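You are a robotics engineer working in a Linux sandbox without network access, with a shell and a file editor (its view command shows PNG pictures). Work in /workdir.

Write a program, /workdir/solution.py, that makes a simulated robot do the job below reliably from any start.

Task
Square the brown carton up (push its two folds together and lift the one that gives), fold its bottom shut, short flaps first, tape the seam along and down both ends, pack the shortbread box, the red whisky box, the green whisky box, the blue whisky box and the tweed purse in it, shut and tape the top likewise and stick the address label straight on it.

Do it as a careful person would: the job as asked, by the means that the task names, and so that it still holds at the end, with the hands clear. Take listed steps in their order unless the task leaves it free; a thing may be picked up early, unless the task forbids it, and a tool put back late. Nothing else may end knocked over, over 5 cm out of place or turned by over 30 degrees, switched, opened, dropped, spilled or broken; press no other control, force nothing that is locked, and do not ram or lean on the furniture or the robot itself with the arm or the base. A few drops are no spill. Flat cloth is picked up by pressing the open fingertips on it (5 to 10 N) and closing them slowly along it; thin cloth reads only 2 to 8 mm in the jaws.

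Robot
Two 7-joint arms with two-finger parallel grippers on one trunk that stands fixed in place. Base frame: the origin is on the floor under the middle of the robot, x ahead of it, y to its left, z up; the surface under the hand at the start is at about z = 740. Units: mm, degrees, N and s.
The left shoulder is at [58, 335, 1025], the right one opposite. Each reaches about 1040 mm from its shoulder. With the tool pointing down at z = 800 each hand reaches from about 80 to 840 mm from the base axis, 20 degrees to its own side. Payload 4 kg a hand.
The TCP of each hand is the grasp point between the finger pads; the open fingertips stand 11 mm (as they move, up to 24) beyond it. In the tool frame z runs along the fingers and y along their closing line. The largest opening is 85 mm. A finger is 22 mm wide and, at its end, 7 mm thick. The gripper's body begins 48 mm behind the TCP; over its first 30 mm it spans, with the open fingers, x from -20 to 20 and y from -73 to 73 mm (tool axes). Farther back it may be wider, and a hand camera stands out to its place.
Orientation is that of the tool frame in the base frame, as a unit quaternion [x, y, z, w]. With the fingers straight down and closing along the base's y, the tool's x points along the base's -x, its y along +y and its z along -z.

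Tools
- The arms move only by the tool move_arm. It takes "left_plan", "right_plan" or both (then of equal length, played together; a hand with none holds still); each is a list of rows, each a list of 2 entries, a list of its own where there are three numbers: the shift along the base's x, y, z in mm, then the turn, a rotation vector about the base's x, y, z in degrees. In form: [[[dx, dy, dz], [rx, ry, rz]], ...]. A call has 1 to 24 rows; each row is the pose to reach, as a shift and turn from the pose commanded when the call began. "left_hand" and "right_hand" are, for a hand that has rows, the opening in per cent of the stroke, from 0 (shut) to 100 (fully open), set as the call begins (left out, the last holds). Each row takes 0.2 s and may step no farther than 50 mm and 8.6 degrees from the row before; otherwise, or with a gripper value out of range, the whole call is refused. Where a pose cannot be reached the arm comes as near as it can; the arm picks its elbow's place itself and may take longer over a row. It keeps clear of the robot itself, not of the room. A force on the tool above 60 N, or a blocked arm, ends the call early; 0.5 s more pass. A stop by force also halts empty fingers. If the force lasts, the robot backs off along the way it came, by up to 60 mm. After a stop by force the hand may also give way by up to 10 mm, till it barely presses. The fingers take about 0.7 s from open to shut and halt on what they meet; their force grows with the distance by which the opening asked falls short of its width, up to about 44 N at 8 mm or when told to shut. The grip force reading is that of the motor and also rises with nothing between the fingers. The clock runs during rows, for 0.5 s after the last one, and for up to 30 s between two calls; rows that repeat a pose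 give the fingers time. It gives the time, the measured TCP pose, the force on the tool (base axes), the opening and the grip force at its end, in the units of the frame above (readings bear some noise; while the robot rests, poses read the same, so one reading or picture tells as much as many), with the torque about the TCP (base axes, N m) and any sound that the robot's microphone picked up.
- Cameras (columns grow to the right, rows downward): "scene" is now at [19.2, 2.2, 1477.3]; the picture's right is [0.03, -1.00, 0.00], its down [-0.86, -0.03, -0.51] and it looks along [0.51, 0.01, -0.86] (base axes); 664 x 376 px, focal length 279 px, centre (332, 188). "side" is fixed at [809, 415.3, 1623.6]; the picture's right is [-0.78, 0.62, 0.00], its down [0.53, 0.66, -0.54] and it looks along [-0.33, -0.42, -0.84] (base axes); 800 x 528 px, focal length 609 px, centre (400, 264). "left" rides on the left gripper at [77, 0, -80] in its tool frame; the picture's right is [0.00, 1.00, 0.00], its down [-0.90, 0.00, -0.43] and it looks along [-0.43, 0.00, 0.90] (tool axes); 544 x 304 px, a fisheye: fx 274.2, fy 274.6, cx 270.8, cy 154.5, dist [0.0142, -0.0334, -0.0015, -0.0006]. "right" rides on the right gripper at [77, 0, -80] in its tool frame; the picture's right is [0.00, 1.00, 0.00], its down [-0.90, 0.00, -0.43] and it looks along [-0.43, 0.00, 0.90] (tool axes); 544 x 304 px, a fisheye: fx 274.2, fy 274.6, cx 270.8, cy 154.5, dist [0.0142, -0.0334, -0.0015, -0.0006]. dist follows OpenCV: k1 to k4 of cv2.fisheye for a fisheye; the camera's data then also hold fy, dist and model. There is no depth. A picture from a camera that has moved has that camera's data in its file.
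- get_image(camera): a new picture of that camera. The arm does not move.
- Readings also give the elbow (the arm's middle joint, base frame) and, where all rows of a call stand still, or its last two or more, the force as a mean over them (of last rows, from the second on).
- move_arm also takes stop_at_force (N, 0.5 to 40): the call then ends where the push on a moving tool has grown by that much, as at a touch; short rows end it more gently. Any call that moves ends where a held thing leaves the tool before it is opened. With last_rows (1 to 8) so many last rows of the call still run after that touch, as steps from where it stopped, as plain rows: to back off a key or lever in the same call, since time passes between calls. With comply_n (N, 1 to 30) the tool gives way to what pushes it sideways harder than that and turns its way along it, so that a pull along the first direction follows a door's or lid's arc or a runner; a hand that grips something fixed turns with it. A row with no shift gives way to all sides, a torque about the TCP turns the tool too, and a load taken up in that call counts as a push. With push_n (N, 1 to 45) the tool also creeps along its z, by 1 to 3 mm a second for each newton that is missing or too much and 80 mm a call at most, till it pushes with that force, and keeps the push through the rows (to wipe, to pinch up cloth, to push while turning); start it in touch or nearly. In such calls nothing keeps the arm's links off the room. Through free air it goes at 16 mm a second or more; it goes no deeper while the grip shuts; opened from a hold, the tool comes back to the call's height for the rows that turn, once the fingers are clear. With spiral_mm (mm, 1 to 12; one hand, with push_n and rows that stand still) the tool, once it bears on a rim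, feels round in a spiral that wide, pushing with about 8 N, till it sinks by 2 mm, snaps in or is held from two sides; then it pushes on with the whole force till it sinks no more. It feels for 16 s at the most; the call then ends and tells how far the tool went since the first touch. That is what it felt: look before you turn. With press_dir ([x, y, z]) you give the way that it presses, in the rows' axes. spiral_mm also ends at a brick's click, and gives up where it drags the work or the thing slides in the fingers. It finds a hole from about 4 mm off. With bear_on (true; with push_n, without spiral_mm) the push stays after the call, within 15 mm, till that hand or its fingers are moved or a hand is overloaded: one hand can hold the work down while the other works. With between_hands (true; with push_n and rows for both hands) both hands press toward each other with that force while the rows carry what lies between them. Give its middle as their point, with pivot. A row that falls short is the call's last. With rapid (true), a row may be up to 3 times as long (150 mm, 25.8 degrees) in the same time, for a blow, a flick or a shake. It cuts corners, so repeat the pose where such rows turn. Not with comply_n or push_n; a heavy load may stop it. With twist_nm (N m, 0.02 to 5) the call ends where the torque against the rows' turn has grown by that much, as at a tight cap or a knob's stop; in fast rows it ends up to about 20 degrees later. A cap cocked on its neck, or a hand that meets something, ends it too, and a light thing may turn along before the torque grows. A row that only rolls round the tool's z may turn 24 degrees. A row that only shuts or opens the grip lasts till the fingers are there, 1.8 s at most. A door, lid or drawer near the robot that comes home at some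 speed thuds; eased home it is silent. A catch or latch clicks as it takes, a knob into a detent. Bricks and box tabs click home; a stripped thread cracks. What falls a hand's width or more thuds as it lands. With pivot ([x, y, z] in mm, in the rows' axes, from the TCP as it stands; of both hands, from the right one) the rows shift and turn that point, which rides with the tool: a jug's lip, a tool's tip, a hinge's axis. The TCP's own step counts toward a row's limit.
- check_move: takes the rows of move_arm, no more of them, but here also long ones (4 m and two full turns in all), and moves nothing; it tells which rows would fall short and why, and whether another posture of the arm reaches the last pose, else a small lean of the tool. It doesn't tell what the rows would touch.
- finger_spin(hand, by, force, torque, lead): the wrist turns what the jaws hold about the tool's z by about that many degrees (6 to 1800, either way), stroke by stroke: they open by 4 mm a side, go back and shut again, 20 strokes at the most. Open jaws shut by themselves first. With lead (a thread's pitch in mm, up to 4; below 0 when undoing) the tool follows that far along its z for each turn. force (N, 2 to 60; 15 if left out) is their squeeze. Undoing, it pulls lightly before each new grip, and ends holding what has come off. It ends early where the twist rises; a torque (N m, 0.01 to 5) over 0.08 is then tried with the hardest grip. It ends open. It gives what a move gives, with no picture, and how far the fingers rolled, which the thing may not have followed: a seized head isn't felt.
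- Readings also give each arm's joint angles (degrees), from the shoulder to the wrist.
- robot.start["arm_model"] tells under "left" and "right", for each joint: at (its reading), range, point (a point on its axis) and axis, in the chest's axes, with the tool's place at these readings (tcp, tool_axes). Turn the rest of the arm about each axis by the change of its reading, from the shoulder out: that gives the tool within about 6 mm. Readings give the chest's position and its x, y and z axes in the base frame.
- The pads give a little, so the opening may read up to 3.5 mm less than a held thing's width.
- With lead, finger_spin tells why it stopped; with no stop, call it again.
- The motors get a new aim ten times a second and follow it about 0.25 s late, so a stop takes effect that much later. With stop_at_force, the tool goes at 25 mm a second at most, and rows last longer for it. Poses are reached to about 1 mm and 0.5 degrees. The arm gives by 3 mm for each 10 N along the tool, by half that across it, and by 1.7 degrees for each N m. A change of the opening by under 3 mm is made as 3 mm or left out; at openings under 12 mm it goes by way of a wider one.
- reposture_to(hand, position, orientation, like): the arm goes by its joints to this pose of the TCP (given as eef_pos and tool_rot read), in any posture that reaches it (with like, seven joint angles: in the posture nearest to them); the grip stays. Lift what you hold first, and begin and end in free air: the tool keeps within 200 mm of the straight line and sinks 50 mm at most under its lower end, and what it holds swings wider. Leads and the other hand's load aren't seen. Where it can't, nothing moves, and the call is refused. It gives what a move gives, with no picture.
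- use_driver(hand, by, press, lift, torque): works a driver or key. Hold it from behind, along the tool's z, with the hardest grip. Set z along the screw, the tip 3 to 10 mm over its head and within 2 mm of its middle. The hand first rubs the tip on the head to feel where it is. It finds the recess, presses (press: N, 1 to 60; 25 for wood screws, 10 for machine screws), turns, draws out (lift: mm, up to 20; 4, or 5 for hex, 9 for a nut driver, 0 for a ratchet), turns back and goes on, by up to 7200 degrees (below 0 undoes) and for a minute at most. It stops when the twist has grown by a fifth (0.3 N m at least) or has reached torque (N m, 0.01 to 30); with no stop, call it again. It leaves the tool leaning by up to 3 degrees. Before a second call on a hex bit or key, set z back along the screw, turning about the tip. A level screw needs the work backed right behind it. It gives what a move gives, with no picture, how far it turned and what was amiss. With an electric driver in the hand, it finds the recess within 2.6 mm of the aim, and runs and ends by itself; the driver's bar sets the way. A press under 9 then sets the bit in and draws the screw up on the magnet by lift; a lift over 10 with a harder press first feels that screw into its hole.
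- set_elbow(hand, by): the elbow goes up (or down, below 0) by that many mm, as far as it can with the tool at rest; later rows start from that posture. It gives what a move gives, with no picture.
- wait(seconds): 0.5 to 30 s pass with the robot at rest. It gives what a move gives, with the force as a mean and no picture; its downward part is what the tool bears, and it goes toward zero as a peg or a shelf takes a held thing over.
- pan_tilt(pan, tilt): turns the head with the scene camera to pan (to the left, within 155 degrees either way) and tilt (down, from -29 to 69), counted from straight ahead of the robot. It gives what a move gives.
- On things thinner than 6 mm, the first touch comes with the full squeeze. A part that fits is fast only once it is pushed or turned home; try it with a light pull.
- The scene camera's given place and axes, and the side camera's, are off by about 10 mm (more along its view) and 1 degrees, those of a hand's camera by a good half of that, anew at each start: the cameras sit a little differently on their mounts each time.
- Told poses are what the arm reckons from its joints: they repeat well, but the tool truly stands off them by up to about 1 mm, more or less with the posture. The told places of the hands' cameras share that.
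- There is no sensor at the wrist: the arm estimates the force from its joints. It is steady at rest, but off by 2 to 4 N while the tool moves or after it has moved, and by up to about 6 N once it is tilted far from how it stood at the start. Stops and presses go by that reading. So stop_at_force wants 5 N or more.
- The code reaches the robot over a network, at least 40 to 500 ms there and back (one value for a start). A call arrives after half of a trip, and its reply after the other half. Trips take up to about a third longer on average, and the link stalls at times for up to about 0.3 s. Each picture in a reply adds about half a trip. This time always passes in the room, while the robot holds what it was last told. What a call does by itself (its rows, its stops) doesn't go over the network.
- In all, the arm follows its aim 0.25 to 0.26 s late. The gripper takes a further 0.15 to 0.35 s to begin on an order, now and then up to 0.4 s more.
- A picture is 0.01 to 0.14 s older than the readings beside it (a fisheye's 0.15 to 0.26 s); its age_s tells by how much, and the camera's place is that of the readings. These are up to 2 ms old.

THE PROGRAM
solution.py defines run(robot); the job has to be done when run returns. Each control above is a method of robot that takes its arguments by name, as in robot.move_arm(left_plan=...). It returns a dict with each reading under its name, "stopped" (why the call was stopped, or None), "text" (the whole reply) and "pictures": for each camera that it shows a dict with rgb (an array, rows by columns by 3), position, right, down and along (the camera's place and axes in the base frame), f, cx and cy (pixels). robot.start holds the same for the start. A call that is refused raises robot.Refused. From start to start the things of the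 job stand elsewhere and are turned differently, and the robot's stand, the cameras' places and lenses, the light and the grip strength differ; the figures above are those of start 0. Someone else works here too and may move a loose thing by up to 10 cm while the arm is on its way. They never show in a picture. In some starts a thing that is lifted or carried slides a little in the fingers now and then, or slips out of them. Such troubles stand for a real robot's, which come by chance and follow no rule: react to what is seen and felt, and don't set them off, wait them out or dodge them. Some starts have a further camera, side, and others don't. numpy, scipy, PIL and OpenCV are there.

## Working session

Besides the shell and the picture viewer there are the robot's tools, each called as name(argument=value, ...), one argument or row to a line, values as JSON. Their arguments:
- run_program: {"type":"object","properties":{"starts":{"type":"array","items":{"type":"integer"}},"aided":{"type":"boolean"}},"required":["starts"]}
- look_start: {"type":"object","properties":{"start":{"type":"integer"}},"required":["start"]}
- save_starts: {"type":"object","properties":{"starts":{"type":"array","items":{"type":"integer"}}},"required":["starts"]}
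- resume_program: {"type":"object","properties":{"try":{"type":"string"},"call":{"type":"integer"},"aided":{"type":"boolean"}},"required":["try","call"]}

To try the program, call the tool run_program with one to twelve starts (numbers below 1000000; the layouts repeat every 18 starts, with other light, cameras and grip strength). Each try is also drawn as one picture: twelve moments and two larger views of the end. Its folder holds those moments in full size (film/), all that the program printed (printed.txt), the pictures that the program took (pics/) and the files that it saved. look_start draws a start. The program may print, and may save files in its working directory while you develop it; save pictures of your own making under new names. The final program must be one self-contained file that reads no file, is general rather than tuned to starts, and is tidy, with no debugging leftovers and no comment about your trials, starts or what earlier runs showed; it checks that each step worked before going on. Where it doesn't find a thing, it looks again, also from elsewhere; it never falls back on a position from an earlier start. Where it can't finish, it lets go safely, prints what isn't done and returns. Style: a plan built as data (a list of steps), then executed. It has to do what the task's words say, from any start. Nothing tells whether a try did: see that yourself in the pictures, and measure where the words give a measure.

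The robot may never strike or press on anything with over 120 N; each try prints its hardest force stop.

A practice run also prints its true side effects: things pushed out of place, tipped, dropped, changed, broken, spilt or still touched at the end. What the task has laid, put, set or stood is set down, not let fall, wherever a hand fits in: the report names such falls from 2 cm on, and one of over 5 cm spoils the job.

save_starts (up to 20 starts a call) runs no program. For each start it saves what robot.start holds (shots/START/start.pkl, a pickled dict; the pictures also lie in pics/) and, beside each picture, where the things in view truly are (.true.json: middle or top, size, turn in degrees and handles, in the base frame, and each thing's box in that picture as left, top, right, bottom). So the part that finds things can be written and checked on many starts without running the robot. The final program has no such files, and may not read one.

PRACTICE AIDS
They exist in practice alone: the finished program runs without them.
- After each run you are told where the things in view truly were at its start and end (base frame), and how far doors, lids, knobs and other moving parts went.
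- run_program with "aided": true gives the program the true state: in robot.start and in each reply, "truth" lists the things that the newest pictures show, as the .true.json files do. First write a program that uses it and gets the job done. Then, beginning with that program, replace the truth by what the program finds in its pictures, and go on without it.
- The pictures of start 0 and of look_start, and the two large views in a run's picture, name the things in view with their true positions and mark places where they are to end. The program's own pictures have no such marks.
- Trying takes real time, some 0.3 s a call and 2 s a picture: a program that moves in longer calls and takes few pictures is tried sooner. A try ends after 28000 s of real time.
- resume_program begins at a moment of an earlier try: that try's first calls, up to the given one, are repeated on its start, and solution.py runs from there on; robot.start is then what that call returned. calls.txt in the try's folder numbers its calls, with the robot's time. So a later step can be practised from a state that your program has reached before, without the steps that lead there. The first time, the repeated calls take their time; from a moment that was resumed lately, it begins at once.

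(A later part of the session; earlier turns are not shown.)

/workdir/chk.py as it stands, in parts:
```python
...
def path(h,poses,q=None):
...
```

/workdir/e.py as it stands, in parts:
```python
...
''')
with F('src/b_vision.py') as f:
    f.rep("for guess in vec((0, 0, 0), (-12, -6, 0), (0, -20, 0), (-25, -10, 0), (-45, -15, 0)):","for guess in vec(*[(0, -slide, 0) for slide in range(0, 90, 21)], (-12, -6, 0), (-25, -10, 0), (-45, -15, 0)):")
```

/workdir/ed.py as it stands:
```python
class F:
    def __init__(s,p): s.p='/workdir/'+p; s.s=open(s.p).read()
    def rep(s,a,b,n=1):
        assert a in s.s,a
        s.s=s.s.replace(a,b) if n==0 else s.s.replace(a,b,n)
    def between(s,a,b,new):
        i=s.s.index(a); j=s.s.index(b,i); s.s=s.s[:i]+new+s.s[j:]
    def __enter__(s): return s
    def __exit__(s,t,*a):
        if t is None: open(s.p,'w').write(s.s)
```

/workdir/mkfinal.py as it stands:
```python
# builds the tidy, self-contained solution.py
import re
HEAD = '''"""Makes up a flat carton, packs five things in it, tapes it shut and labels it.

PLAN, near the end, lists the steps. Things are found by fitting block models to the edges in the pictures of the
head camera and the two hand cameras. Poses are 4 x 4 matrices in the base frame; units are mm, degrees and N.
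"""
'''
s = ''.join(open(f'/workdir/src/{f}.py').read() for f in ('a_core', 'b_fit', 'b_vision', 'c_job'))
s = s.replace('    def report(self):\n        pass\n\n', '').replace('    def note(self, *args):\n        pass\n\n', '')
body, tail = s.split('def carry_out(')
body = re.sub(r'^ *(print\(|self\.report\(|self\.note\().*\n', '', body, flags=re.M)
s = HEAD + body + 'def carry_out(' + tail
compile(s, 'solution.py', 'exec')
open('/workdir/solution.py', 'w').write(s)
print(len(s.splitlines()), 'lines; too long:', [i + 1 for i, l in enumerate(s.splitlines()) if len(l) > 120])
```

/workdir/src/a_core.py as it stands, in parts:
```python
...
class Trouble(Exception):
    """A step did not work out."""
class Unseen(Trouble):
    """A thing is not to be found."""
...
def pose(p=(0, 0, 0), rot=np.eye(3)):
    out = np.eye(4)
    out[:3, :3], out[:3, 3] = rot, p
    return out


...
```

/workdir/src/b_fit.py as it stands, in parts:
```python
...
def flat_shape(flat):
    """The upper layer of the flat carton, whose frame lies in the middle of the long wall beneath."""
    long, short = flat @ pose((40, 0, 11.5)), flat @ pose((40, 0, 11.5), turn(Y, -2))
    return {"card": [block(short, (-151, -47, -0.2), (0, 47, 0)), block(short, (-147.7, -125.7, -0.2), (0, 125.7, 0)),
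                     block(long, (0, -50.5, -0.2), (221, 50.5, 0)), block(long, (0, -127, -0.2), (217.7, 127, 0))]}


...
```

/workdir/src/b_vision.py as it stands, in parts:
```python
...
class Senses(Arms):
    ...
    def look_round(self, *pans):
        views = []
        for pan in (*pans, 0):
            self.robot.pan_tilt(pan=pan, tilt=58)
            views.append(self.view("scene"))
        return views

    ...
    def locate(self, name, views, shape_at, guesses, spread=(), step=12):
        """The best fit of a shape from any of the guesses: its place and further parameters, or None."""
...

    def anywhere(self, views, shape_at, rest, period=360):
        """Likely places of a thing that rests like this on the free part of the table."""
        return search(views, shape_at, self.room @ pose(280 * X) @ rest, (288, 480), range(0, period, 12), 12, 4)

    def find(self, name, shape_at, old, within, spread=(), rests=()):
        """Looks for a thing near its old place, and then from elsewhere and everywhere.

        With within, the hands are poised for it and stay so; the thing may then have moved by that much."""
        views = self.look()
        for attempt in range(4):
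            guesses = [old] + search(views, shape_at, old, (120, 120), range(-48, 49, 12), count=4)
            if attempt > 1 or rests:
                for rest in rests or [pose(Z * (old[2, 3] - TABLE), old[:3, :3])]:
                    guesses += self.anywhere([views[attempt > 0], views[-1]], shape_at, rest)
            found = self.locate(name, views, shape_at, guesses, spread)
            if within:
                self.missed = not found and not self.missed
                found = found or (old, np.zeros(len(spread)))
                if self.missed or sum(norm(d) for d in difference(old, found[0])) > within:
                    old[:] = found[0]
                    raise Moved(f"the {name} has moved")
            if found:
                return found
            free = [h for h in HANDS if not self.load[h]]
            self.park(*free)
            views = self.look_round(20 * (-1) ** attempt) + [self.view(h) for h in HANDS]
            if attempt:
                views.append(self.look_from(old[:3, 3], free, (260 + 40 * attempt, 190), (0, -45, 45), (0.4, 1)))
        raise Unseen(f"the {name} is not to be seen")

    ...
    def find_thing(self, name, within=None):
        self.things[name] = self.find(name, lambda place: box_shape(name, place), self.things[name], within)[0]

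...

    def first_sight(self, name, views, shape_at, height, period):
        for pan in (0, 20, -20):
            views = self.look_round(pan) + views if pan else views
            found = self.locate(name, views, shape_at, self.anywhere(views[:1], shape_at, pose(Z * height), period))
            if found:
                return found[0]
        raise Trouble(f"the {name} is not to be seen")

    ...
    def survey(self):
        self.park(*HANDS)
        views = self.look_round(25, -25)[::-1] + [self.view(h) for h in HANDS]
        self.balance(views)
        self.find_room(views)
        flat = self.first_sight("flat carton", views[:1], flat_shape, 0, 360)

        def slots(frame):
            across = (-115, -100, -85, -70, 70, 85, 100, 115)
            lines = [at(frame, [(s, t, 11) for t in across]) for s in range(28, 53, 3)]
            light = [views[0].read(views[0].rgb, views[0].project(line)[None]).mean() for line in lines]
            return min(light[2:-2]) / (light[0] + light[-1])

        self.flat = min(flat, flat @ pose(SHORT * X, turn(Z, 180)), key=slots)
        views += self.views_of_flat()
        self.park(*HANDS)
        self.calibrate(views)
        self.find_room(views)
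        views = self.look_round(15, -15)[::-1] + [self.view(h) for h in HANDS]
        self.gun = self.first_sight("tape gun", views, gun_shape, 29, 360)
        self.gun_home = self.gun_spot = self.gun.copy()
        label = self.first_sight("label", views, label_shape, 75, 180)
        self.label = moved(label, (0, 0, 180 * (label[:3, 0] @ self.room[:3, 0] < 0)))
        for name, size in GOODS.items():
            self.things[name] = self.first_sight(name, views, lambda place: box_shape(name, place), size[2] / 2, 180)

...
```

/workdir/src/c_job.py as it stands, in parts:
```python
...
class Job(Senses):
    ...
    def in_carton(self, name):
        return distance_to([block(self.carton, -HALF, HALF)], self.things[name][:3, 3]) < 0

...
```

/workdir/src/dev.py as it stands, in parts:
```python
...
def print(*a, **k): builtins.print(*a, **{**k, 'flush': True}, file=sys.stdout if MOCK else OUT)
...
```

```bash
cd /workdir && python - <<'E'
from ed import F
with F('src/b_vision.py') as f:
    f.rep('''    def first_sight(self, name, views, shape_at, height, period):
        for pan in (0, 20, -20):
            views = self.look_round(pan) + views if pan else views
            found = self.locate(name, views, shape_at, self.anywhere(views[:1], shape_at, pose(Z * height), period))
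''','''    def first_sight(self, name, views, shape_at, height, period, spread=()):
        for pan in (0, 20, -20):
            views = self.look_round(pan) + views if pan else views
            guesses = self.anywhere(views[:1], shape_at, pose(Z * height), period, 7)
            found = self.locate(name, views, shape_at, guesses, spread)
''')
    f.rep('''    def anywhere(self, views, shape_at, rest, period=360):''','''    def anywhere(self, views, shape_at, rest, period=360, count=4):''')
    f.rep("range(0, period, 12), 12, 4)","range(0, period, 12), 12, count)")
    f.rep('''        flat = self.first_sight("flat carton", views[:1], flat_shape, 0, 360)
''','''        flat = self.first_sight("flat carton", views[:1], lambda place, nearer=0: flat_shape(place @ pose(Z * nearer)),
                                0, 360, (25,))  # the camera's own height is not yet known well
''')
    f.rep('raise Trouble(f"the {name} is not to be seen")','raise Unseen(f"the {name} is not to be seen")')
E
python mk.py >/dev/null; sed -n '/def take_thing/,/def shut_top/p' src/c_job.py | head -110; python - <<'E'
import sys; sys.path.insert(0,'/workdir')
L=[l.split() for l in open('/workdir/runs/074_start80/calls.txt') if l[0].isdigit()]
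print(' '.join(l[0]+l[3][0] for l in L if 345<int(l[0])<440))
E
```

```text
    def take_thing(self, name):
        if any(self.load.values()):
            return
        self.find_carton()
        self.find_thing(name)
        self.draw_clear(name)

        def paths(hand, *way):
            return {hand: self.packing_path(name, *way)}

        walls = [] if self.in_carton(name) else self.carton_blocks()
        hands = HANDS[:1 if self.things[name][1, 3] > 100 else 2]
        slants = [(0, 0)], [(12, 0), (0, 9), (0, -9)], [(20, 0), (14, 12), (14, -12), (0, 17), (0, -17)]
        h, *way = self.taken = self.plainest(paths, hands, (1, -1), (1, -1), slants, avoid=walls)
        self.park(HANDS[h == "left"])
        self.grip(**{h: GOODS[name][1] + 22})
        self.travel(h, *self.packing_path(name, *way))
        self.find_thing(name, within=25)
        _, grasp, lifted = self.packing_path(name, *way)[:3]
        self.move(**{h: [raised(grasp, 45), grasp]}, step=20)
        self.grip(**{h: GOODS[name][1] - 4})
        print("grip", self.state[h + "_gripper_force"], self.width(h))
        if self.state[h + "_gripper_force"] < 4:
            raise Trouble(f"the fingers have missed the {name}")
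        self.load[h] = [vec((35, 0, 20, 30), (-35, 0, 20, 30))]
        self.move(**{h: [raised(grasp, 45), lifted]}, step=30)

    def put_thing(self, name):
        """Lowers a thing into the carton, crosswise, and moves it along, which shoves its neighbour aside."""
        (_, width, height), (lower_at, shove_to, floor), (h, *way) = GOODS[name], PACKING[name], self.taken
        self.find_carton()
        self.reach(h, *self.packing_path(name, *way)[3:])
        self.find_carton(within=15)
        above, put = self.packing_path(name, *way)[3:]
        self.things[name] = self.top() @ pose((lower_at, 0, floor + height / 2), turn(Z, 90))
        self.move(**{h: [above, raised(put, 25)]}, step=30)
        shove = self.top()[:3, 0] * (shove_to - lower_at)
        if shove.any():
            self.move(**{h: [raised(put, 9), shifted(raised(put, 9), shove)]}, step=8)
        self.move(**{h: shifted(raised(put, -6), shove)}, step=3, stop_at_force=6, may_stop=True)
        if self.tool(h)[2, 3] > put[2, 3] + 18:
            raise Trouble(f"the {name} does not go down")
        self.load[h] = []
        self.grip(**{h: width + 8})
        self.move(**{h: raised(self.aim[h], 93 - floor)}, step=30)
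        upper_face = product(shove_to + vec(-12, -6, 0, 6, 12), range(-36, 37, 6), [floor + height])
        if self.shows_colour(name.split()[0], at(self.top(), list(upper_face))) < 0.12:
            raise Trouble(f"the {name} is not in the carton")
        del self.things[name]

    # ------------------------------------------------------------ the label

    def label_path(self, side, yaw):
        grasp = self.label @ label_grip(side, yaw)
        return [raised(grasp @ pose(-50 * Z), 70), grasp @ pose(-45 * Z), grasp @ pose(-22 * Z), grasp]

    def take_label(self):
        if self.load["right"]:
            return
        self.find_label()
        choice = self.plainest(lambda *way: {"right": self.label_path(*way)},
                               (1, -1), (LABEL_YAWS[:-1], LABEL_YAWS[-1:]), limit=120)
        self.grip(right=24)
        self.travel("right", *self.label_path(*choice))
        self.find_label(within=20)
        self.move(right=self.label_path(*choice)[1], step=15)
        for margin in (7, 10, 13):
            self.label_grip = label_grip(*choice, margin)
            grasp = self.label @ self.label_grip
            self.move(right=grasp, step=8)
            self.grip(right=0)
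            if self.width("right") < 2.3:
                self.load["right"] = [vec((0, 0, 60, 60))]
                self.move(right=[raised(grasp, 20), raised(grasp, 80)], step=6)
                return
            self.grip(right=24)
        self.move(right=self.label_path(*choice)[1], step=8)
        raise Trouble("the fingers catch the label's stand")

    def stick_label(self):
        self.find_carton()

        def target(yaw):
            return self.top() @ pose(rot=turn(Z, yaw)) @ pose((0, 35, 0))

        def paths(yaw):
            return {"right": [target(yaw) @ pose((along - 42, 0, height), turn(Y, dip)) @ pose(42 * X) @ self.label_grip
                              for along, height, dip in ((14, 115, 0), (14, 58, 8), (7, 27, 22))]}

        def pads(along, height, side):
            label = target(yaw)
            rot = axes(-label[:3, 0] * sin(15) - Z * cos(15), side * label[:3, 0])
            return touching(at(label, (along, -2, height)), rot, -Z, 36)

        yaw, = self.easiest(paths, (0, 180))
        side, = self.easiest(lambda s: {"left": [pads(130, 90, s), pads(40, 0, s), pads(-50, 0, s)]}, (1, -1))
        press = dict(push_n=12, press_dir=[0, 0, -1])
        self.grip(left=36)
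        self.travel("left", pads(130, 90, side), pads(40, 0, side), pads(-50, 0, side))
        self.travel("right", *paths(yaw)["right"])
        self.find_carton(within=30)
        self.find_held_label()
        self.load["right"] = []
        _, low, laid = paths(yaw)["right"]
        self.move(right=low, step=15)
        self.move(right=laid, step=4)
        self.move(left=[pads(44, 40, side), pads(44, 6, side)], step=20)
        self.move(left=pads(44, 2, side), hold=6, bear_on=True, **press)
        self.grip(right=14)
        self.move(right=laid @ pose((0, 0, -60)), step=6)
346g 347g 348g 349m 350m 351m 352m 353m 354m 355m 356g 357g 358g 359m 360r 361r 362r 363r 364g 365g 366g 367m 368w 369m 370g 371g 372g 373g 374g 375g 376g 377g 378g 379r 380m 381r 382r 383g 384g 385g 386m 387m 388m 389g 390g 391g 392m 393g 394g 395g 396m 397m 398m 399m 400g 401g 402g 403m 404m 405g 406g 407g 408g 409g 410g 411r 412m 413r 414r 415r 416r 417g 418g 419g 420m 421m 422m 423g 424g 425g 426r 427g 428g 429g 430m 431m 432m 433m 434g 435g 436g 437g 438g 439g
```

```bash
cd /workdir && python pc.py v/a.png 3 1 crop=100,0,644,304 74.80.393,400,408 crop= 74.80.395,402,418
```

```text
(no output)
```

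View /workdir/v/a.png

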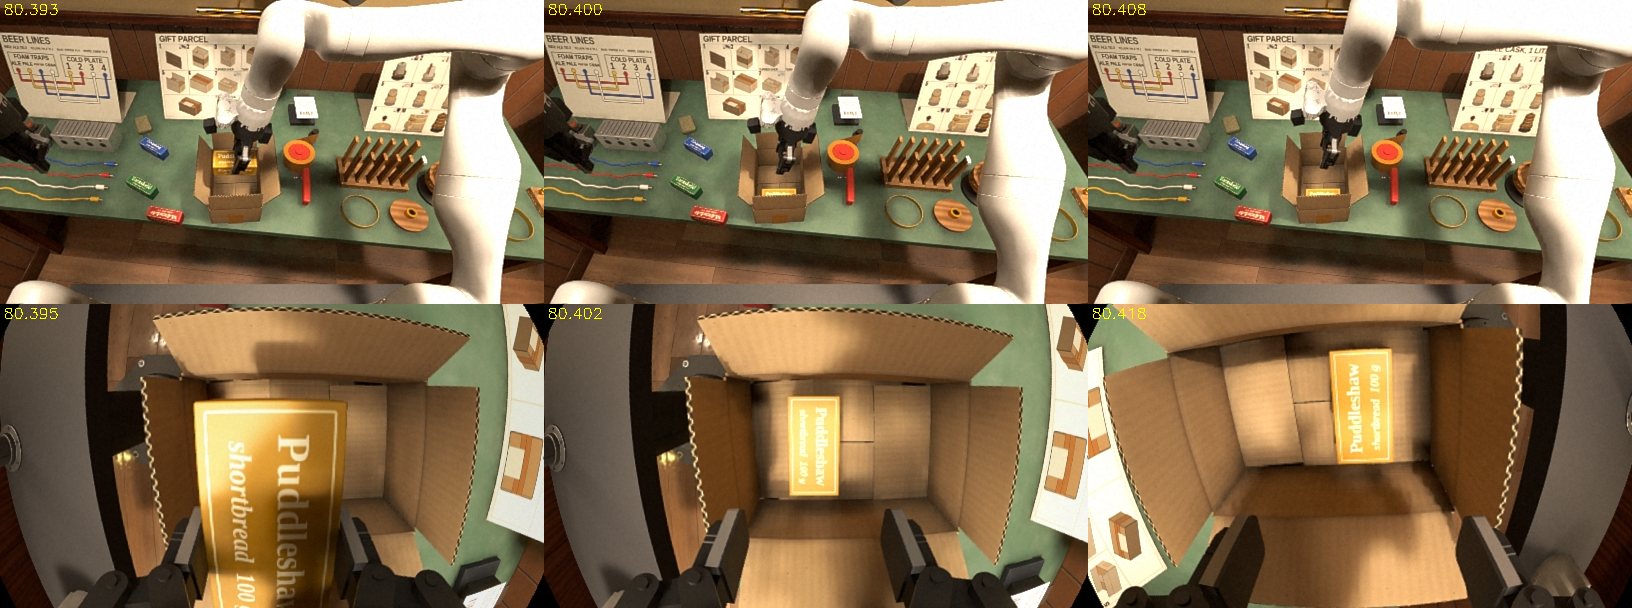

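```bash
cd /workdir && for c in shortbread red green blue tweed; do echo -n "$c: "; cat runs/06[89]_start*/out.txt runs/072_start*/out.txt | grep -oE "(^| )$c [0-9]+$" | awk '{print $2}' | sort -n | head -9 | tr '\n' ' '; echo; done; cat runs/06[89]_start*/out.txt runs/072_start*/out.txt | grep -oE "\[[0-9]+ (shortbread|red|green|blue|tweed|label|carton|flat)[a-z ]* [0-9]+%" | sed -E 's/\[[0-9]+ //; s/%//' | awk '{print $NF, $1}' | sort -n | head -30 | tr '\n' ';'; sed -n '/def note/,/^def /p' src/dev.py | head -30
```

```text
shortbread: 35 36 38 42 46 50 50 52 53 
red: 54 63 69 72 72 73 73 75 75 
green: 41 43 45 46 46 47 48 51 51 
blue: 85 86 87 88 89 89 90 90 90 
tweed: 83 84 84 86 90 91 92 92 93 
17 label;22 label;23 label;26 label;30 label;32 label;53 carton;56 carton;57 carton;59 label;68 carton;68 green;69 label;70 shortbread;71 carton;71 carton;71 tweed;72 carton;74 shortbread;74 tweed;75 red;75 shortbread;76 carton;76 tweed;76 tweed;76 tweed;77 label;77 tweed;78 label;78 label;def note(s, name, place, values, share, doubt):
    NOTES.append((share, place)); LOG.write(f'  fit {s.robot.n} {name} {ints(place[:3, 3])} y{yaw_of(place):.0f} v{ints(values[:9])} {100 * share:.0f}% d{doubt[:3]}\n')
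Senses.note = note
_fhg = Senses.find_held_gun
def fhg(s):
```

```bash
cd /workdir && python - <<'E'
from ed import F
with F('src/c_job.py') as f:
    f.rep('''< 0.12:
            raise Trouble(f"the {name} is not in the carton")
''','''< 0.12:
            self.find_thing(name)
        if not self.in_carton(name):
            raise Trouble(f"the {name} is not in the carton")
''')
E
grep -E "\[[0-9]+ (label|carton) [1-5][0-9]%" runs/06[89]_start*/out.txt runs/072_start*/out.txt | cut -c1-230; sed -n '/def stick_label/,/def back_off/p' src/c_job.py | tail -32
```

```text
runs/068_start14/out.txt:[697 label 59% by 0,0,1 err 1,-1,2] label [  1.5 -34.2   0. ] 1.099857131832664
runs/068_start2/out.txt:[670 label 23% by 78,129,10 err 547,387,-55] !! 670 ['take_label:1588', 'find_label:823'] label: the left arm finds no way
runs/068_start2/out.txt:[687 label 26% by 120,138,-5 err 589,396,-72] !! 687 ['take_label:1588', 'find_label:823'] label: the left arm finds no way
runs/068_start2/out.txt:[704 label 22% by 79,129,10 err 548,387,-58] !! 704 ['take_label:1588', 'find_label:823'] label: the left arm finds no way
runs/068_start4/out.txt:[686 label 17% by 7,122,35 err 29,127,38] !! 686 ['take_label:1588', 'find_label:823'] label: stopped (right hand): the arm was blocked (hand on something outside); the commanded pose is now the measured on
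runs/068_start4/out.txt:[705 label 30% by -45,127,55 err 406,372,-9] !! 705 ['take_label:1588', 'find_label:823'] label: the left arm finds no way
runs/068_start4/out.txt:[722 label 32% by -45,126,54 err 405,370,-10] !! 722 ['take_label:1588', 'find_label:823'] label: the left arm finds no way
runs/069_start41/out.txt:[317 carton 53% by -2,-5,-1 err 0,-1,-1] !! 317 ['roll_over:1234', 'carry:1214'] upright: the carton has moved
runs/069_start41/out.txt:[320 carton 56% by -2,-4,-1 err 1,-1,-1] [326 carton 57% by 0,0,0 err 2,-1,0] 

        def pads(along, height, side):
            label = target(yaw)
            rot = axes(-label[:3, 0] * sin(15) - Z * cos(15), side * label[:3, 0])
            return touching(at(label, (along, -2, height)), rot, -Z, 36)

        yaw, = self.easiest(paths, (0, 180))
        side, = self.easiest(lambda s: {"left": [pads(130, 90, s), pads(40, 0, s), pads(-50, 0, s)]}, (1, -1))
        press = dict(push_n=12, press_dir=[0, 0, -1])
        self.grip(left=36)
        self.travel("left", pads(130, 90, side), pads(40, 0, side), pads(-50, 0, side))
        self.travel("right", *paths(yaw)["right"])
        self.find_carton(within=30)
        self.find_held_label()
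        self.load["right"] = []
        _, low, laid = paths(yaw)["right"]
        self.move(right=low, step=15)
        self.move(right=laid, step=4)
        self.move(left=[pads(44, 40, side), pads(44, 6, side)], step=20)
        self.move(left=pads(44, 2, side), hold=6, bear_on=True, **press)
        self.grip(right=14)
        self.move(right=laid @ pose((0, 0, -60)), step=6)
        self.move(right=raised(low @ pose((0, 0, -90)), 50))
        for along in (*np.linspace(34, -50, 9), 52):
            self.move(left=[raised(self.aim["left"], 12), pads(along, 10, side), pads(along, 2, side)], step=10)
            self.move(left=self.aim["left"], hold=8, **press)
        self.move(left=raised(self.aim["left"], 100), step=20)
        self.label_spot = target(yaw)

    # ------------------------------------------------------------ mishaps

    def back_off(self):
```

```bash
cd /workdir && ls
```

```text
camu.py
chk.py
crop.py
dev.json
droop.py
e.py
ed.py
env.py
farviews.py
final_071.py
final_074.py
gs.py
jumps.py
k10.py
k11.py
k12.py
k13.py
k14.py
k15.py
k16.py
k9.py
kin.py
kstudy.py
kstudy10.py
kstudy11.py
kstudy2.py
kstudy3.py
kstudy4.py
kstudy5.py
kstudy6.py
kstudy7.py
kstudy8.py
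kstudy9.py
lay.py
laydraw.py
layouts.json
legs.py
lg.sh
lib0.py
looks.py
lp.py
m3.py
mk.py
mkfinal.py
mock.py
mock2.sh
mock3.sh
mont.py
o.sh
pc.py
pics
post.py
pre.py
pre1.py
pre2.py
pre3.py
replay.py
roomtest.py
rp.py
runs
shots
shove.py
show.py
solution.py
src
src_v5
start0
survey_test.py
t.py
t1.py
t2.py
t3.py
t4.py
t5.py
t6.py
t6b.py
t7.py
t8.py
tab.py
tapetest.py
tri.py
undef.py
upgun.py
v
vis.py
walls.py
```

```bash
cd /workdir && wc -l src/*.py final_074.py && cat mk.py | head -60
```

```text
   459 src/a_core.py
   274 src/b_fit.py
   124 src/b_truth.py
   316 src/b_vision.py
   859 src/c_job.py
   166 src/dev.py
  1889 final_074.py
  4087 total
# mk.py [run:step[>from]] [stop=name] [k=json...]: builds solution.py for development
import sys,json,glob,re,os
cfg={'gun':1,'goods':1,'loud':0,'flaps':'bt'}
open('/workdir/solution.py','w').write('def run(robot): print("BUILD FAILED")\n')
for a in sys.argv[1:]:
    if '=' in a:
        k,v=a.split('=',1)
        try: cfg[k]=json.loads(v)
        except Exception: cfg[k]=v
    else:
        run,step=a.split(':'); step,_,frm=step.partition('>'); run,_,st=run.partition('.'); d=glob.glob(f'/workdir/runs/{int(run):03d}_start{st or "*"}')[0]
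        cfg['state']=f'{d}/st_{step}.pkl'; cfg['from']=frm or step
        cfg['call']=int(re.search(rf'== {step} (?:from )?call (\d+)',''.join(open(p).read() for p in (d+'/printed.txt',d+'/out.txt') if os.path.exists(p))).group(1))
        m=re.search(rf'== {step} (?:from )?call \d+ t=([\d.]+)',''.join(open(p).read() for p in (d+'/printed.txt',d+'/out.txt') if os.path.exists(p)))
        if m:
            C=[l.split() for l in open(d+'/calls.txt') if l[0].isdigit()]
            cfg['call']=int(min(C,key=lambda c:(abs(float(c[1])-float(m.group(1))),abs(int(c[0])-cfg['call'])))[0])
        print('resume',os.path.basename(d),cfg['call'])
json.dump(cfg,open('/workdir/dev.json','w'))
src=['a_core','b_fit','b_vision','c_job','dev']
open('/workdir/solution.py','w').write(''.join(open(f'/workdir/src/{f}.py').read() for f in src))
compile(open('/workdir/solution.py').read(),'solution.py','exec')
```

```bash
cd /workdir && python mkfinal.py && diff final_074.py solution.py
```

```text
1893 lines; too long: []
822c822
<     def anywhere(self, views, shape_at, rest, period=360):
---
>     def anywhere(self, views, shape_at, rest, period=360, count=4):
824c824
<         return search(views, shape_at, self.room @ pose(280 * X) @ rest, (288, 480), range(0, period, 12), 12, 4)
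---
>         return search(views, shape_at, self.room @ pose(280 * X) @ rest, (288, 480), range(0, period, 12), 12, count)
911c911
<     def first_sight(self, name, views, shape_at, height, period):
---
>     def first_sight(self, name, views, shape_at, height, period, spread=()):
914c914,915
<             found = self.locate(name, views, shape_at, self.anywhere(views[:1], shape_at, pose(Z * height), period))
---
>             guesses = self.anywhere(views[:1], shape_at, pose(Z * height), period, 7)
>             found = self.locate(name, views, shape_at, guesses, spread)
917c918
<         raise Trouble(f"the {name} is not to be seen")
---
>         raise Unseen(f"the {name} is not to be seen")
955c956,957
<         flat = self.first_sight("flat carton", views[:1], flat_shape, 0, 360)
---
>         flat = self.first_sight("flat carton", views[:1], lambda place, nearer=0: flat_shape(place @ pose(Z * nearer)),
>                                 0, 360, (25,))  # the camera's own height is not yet known well
1433c1435
<         hanging, over = vec(*(end + 140 * ahead - nearer)[:2], TABLE + 385), at(stage, (-60, 34.5, 385))
---
>         hanging, over = vec(*(end + 140 * ahead - nearer)[:2], TABLE + 345), at(stage, (-70, 34.5, 335))
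1436,1437c1438,1439
<                 *[hand(hanging * f + over * (1 - f), yaw + angle * f, lean * f / 2, (tilt / 2 + 25) * f - 25)
<                   for f in (1, 0.5, 0)],
---
>                 *[hand(hanging * f + over * (1 - f), yaw + angle * f, lean * f / 2, -outward)
>                   for f, outward in ((1, -tilt / 2), (0.5, -4), (0, 25))],
1439c1441
<                   for t, outward in ((80, 40), (68, 36), (55, 18), (40, 0), (20, -15))],
---
>                   for t, outward in ((80, 44), (68, 38), (55, 18), (40, 0), (20, -15))],
1706a1709,1710
>             self.find_thing(name)
>         if not self.in_carton(name):
```

```bash
cd /workdir && cat t3.py; cat pre2.py; cat mock3.sh
```

```text
exec(open('env.py').read()); import sys,time,re
for s,n in ((24,204),(63,255)):
    j=at_look(list(looks(73,s,n))[0])
    P=lambda *way: {"right": j.fetching_path(*way)}
    way=j.plainest(P,(1, -1), (0, 12, -12, 24, -24), [(0, 25, -25), (42,-42)], avoid=j.carton_blocks()); p=j.fetching_path(*way)
    say('\n>',s, ints(j.room[:2,3]), ints((inv(j.room)@j.gun)[:3,3]), round(yaw_of(j.gun)), way, round(j.awkwardness(P(*way), j.carton_blocks())), [round(j.rate('right',x)[1][0]) for x in (p,p[:2],p[:4],p[3:6],p[5:])], ints(p[0][:3,3]), ints(p[1][:3,3]), ints(100*p[1][:3,2]), ints(100*p[1][:3,0]), ints(j.joints('right')))
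job.carton = job.room @ flat_pose(175, 60, 10, 50.5); job.flaps[:] = 90
_fetch = Job.fetch_gun
def fetch(s):
    print('fetch', s.robot.n, ints((inv(s.room) @ s.gun)[:2, 3]), ints(s.gun[2, 1:3]), round(yaw_of(s.gun))); _fetch(s)
Job.fetch_gun = fetch
_lift = Job.gun_lift
for k, f in ((7, 0.5), (7, 0.85), (6, 0), (7, 0.3), (0, 0)):
    Job.gun_lift = lambda s, g: _lift(s, g)[:k or 6]
    if not carry_out(job, 'take', [(traced(Job.take_gun),)], 3): say('FAILED', k); job.snap('side'); break
    if k == 0: job.return_gun(); say('ALL OK'); break
    if k == 7:
        q = job.rate('right', job.tape_path())[0][0]; legs = job.route('right', q)
        if legs and len(legs) == 1: job.reposture('right', job.joints('right') * (1 - f) + q * f)
    job.load['right'], job.in_hand, job.gun_fell = [], None, True
    print('DROP', k, job.robot.n)
    job.grip(right=40); job.back_off()
#!/bin/bash
# mock3.sh WILD seeds... : noisy mock on all layouts -> /tmp/m3.txt
export OMP_NUM_THREADS=1 OPENBLAS_NUM_THREADS=1 WILD=$1; shift
for s in "$@"; do for k in ${KS:-$(seq 0 17)}; do echo $s $k; done; done | xargs -P 2 -L 1 bash -c 'SEED=$0 D=/tmp/mock_$0_$1 python /workdir/mock.py $1' > /tmp/m3.txt 2>&1
grep TROUBLE /tmp/m3.txt | sed -E 's/ [a-z0-9]+\{.*//' | cut -c1-200; wc -l /tmp/m3.txt
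```

```bash
cd /workdir && python mk.py && time python mock.py 0 5 2>&1 | cut -c1-300 | tail; python t3.py 2>&1 | tail -8 | cut -c1-400
```

```text
0/0 t=1205 gun 2851 2893  tape1{roomr=5@556b9/8} label{roomr=2@703b9/22}
5/0 t=1189 gun 2665 2803  bottomup{Jr=2@241j4 roomr=-9@241b7/8} tape1{Jr=5@566j4 roomr=5@556b9/8} upright{Jr=-2@241j4 roomr=11@241b7/8} spread{Jr=0@311j4} label{roomr=11@740b8/3} check3{roomr=10@-6b8/3}

> 24 311,-32 111,-269,29 171 (1, 24, -25) 12 [12, 1, 1, 0, 11] 637,-306,884 637,-306,774 48,29,-83 87,-32,39 -3,42,-24,88,54,46,-56

> 63 370,81 284,-187,146 -102 (-1, -12, 42) 1267 [309, 5, 186, 145, 117] 691,98,885 691,98,775 -1,69,-73 29,70,65 43,57,39,88,64,-58,-32
real	1m14.572s
user	1m13.926s
sys	0m0.682s
```

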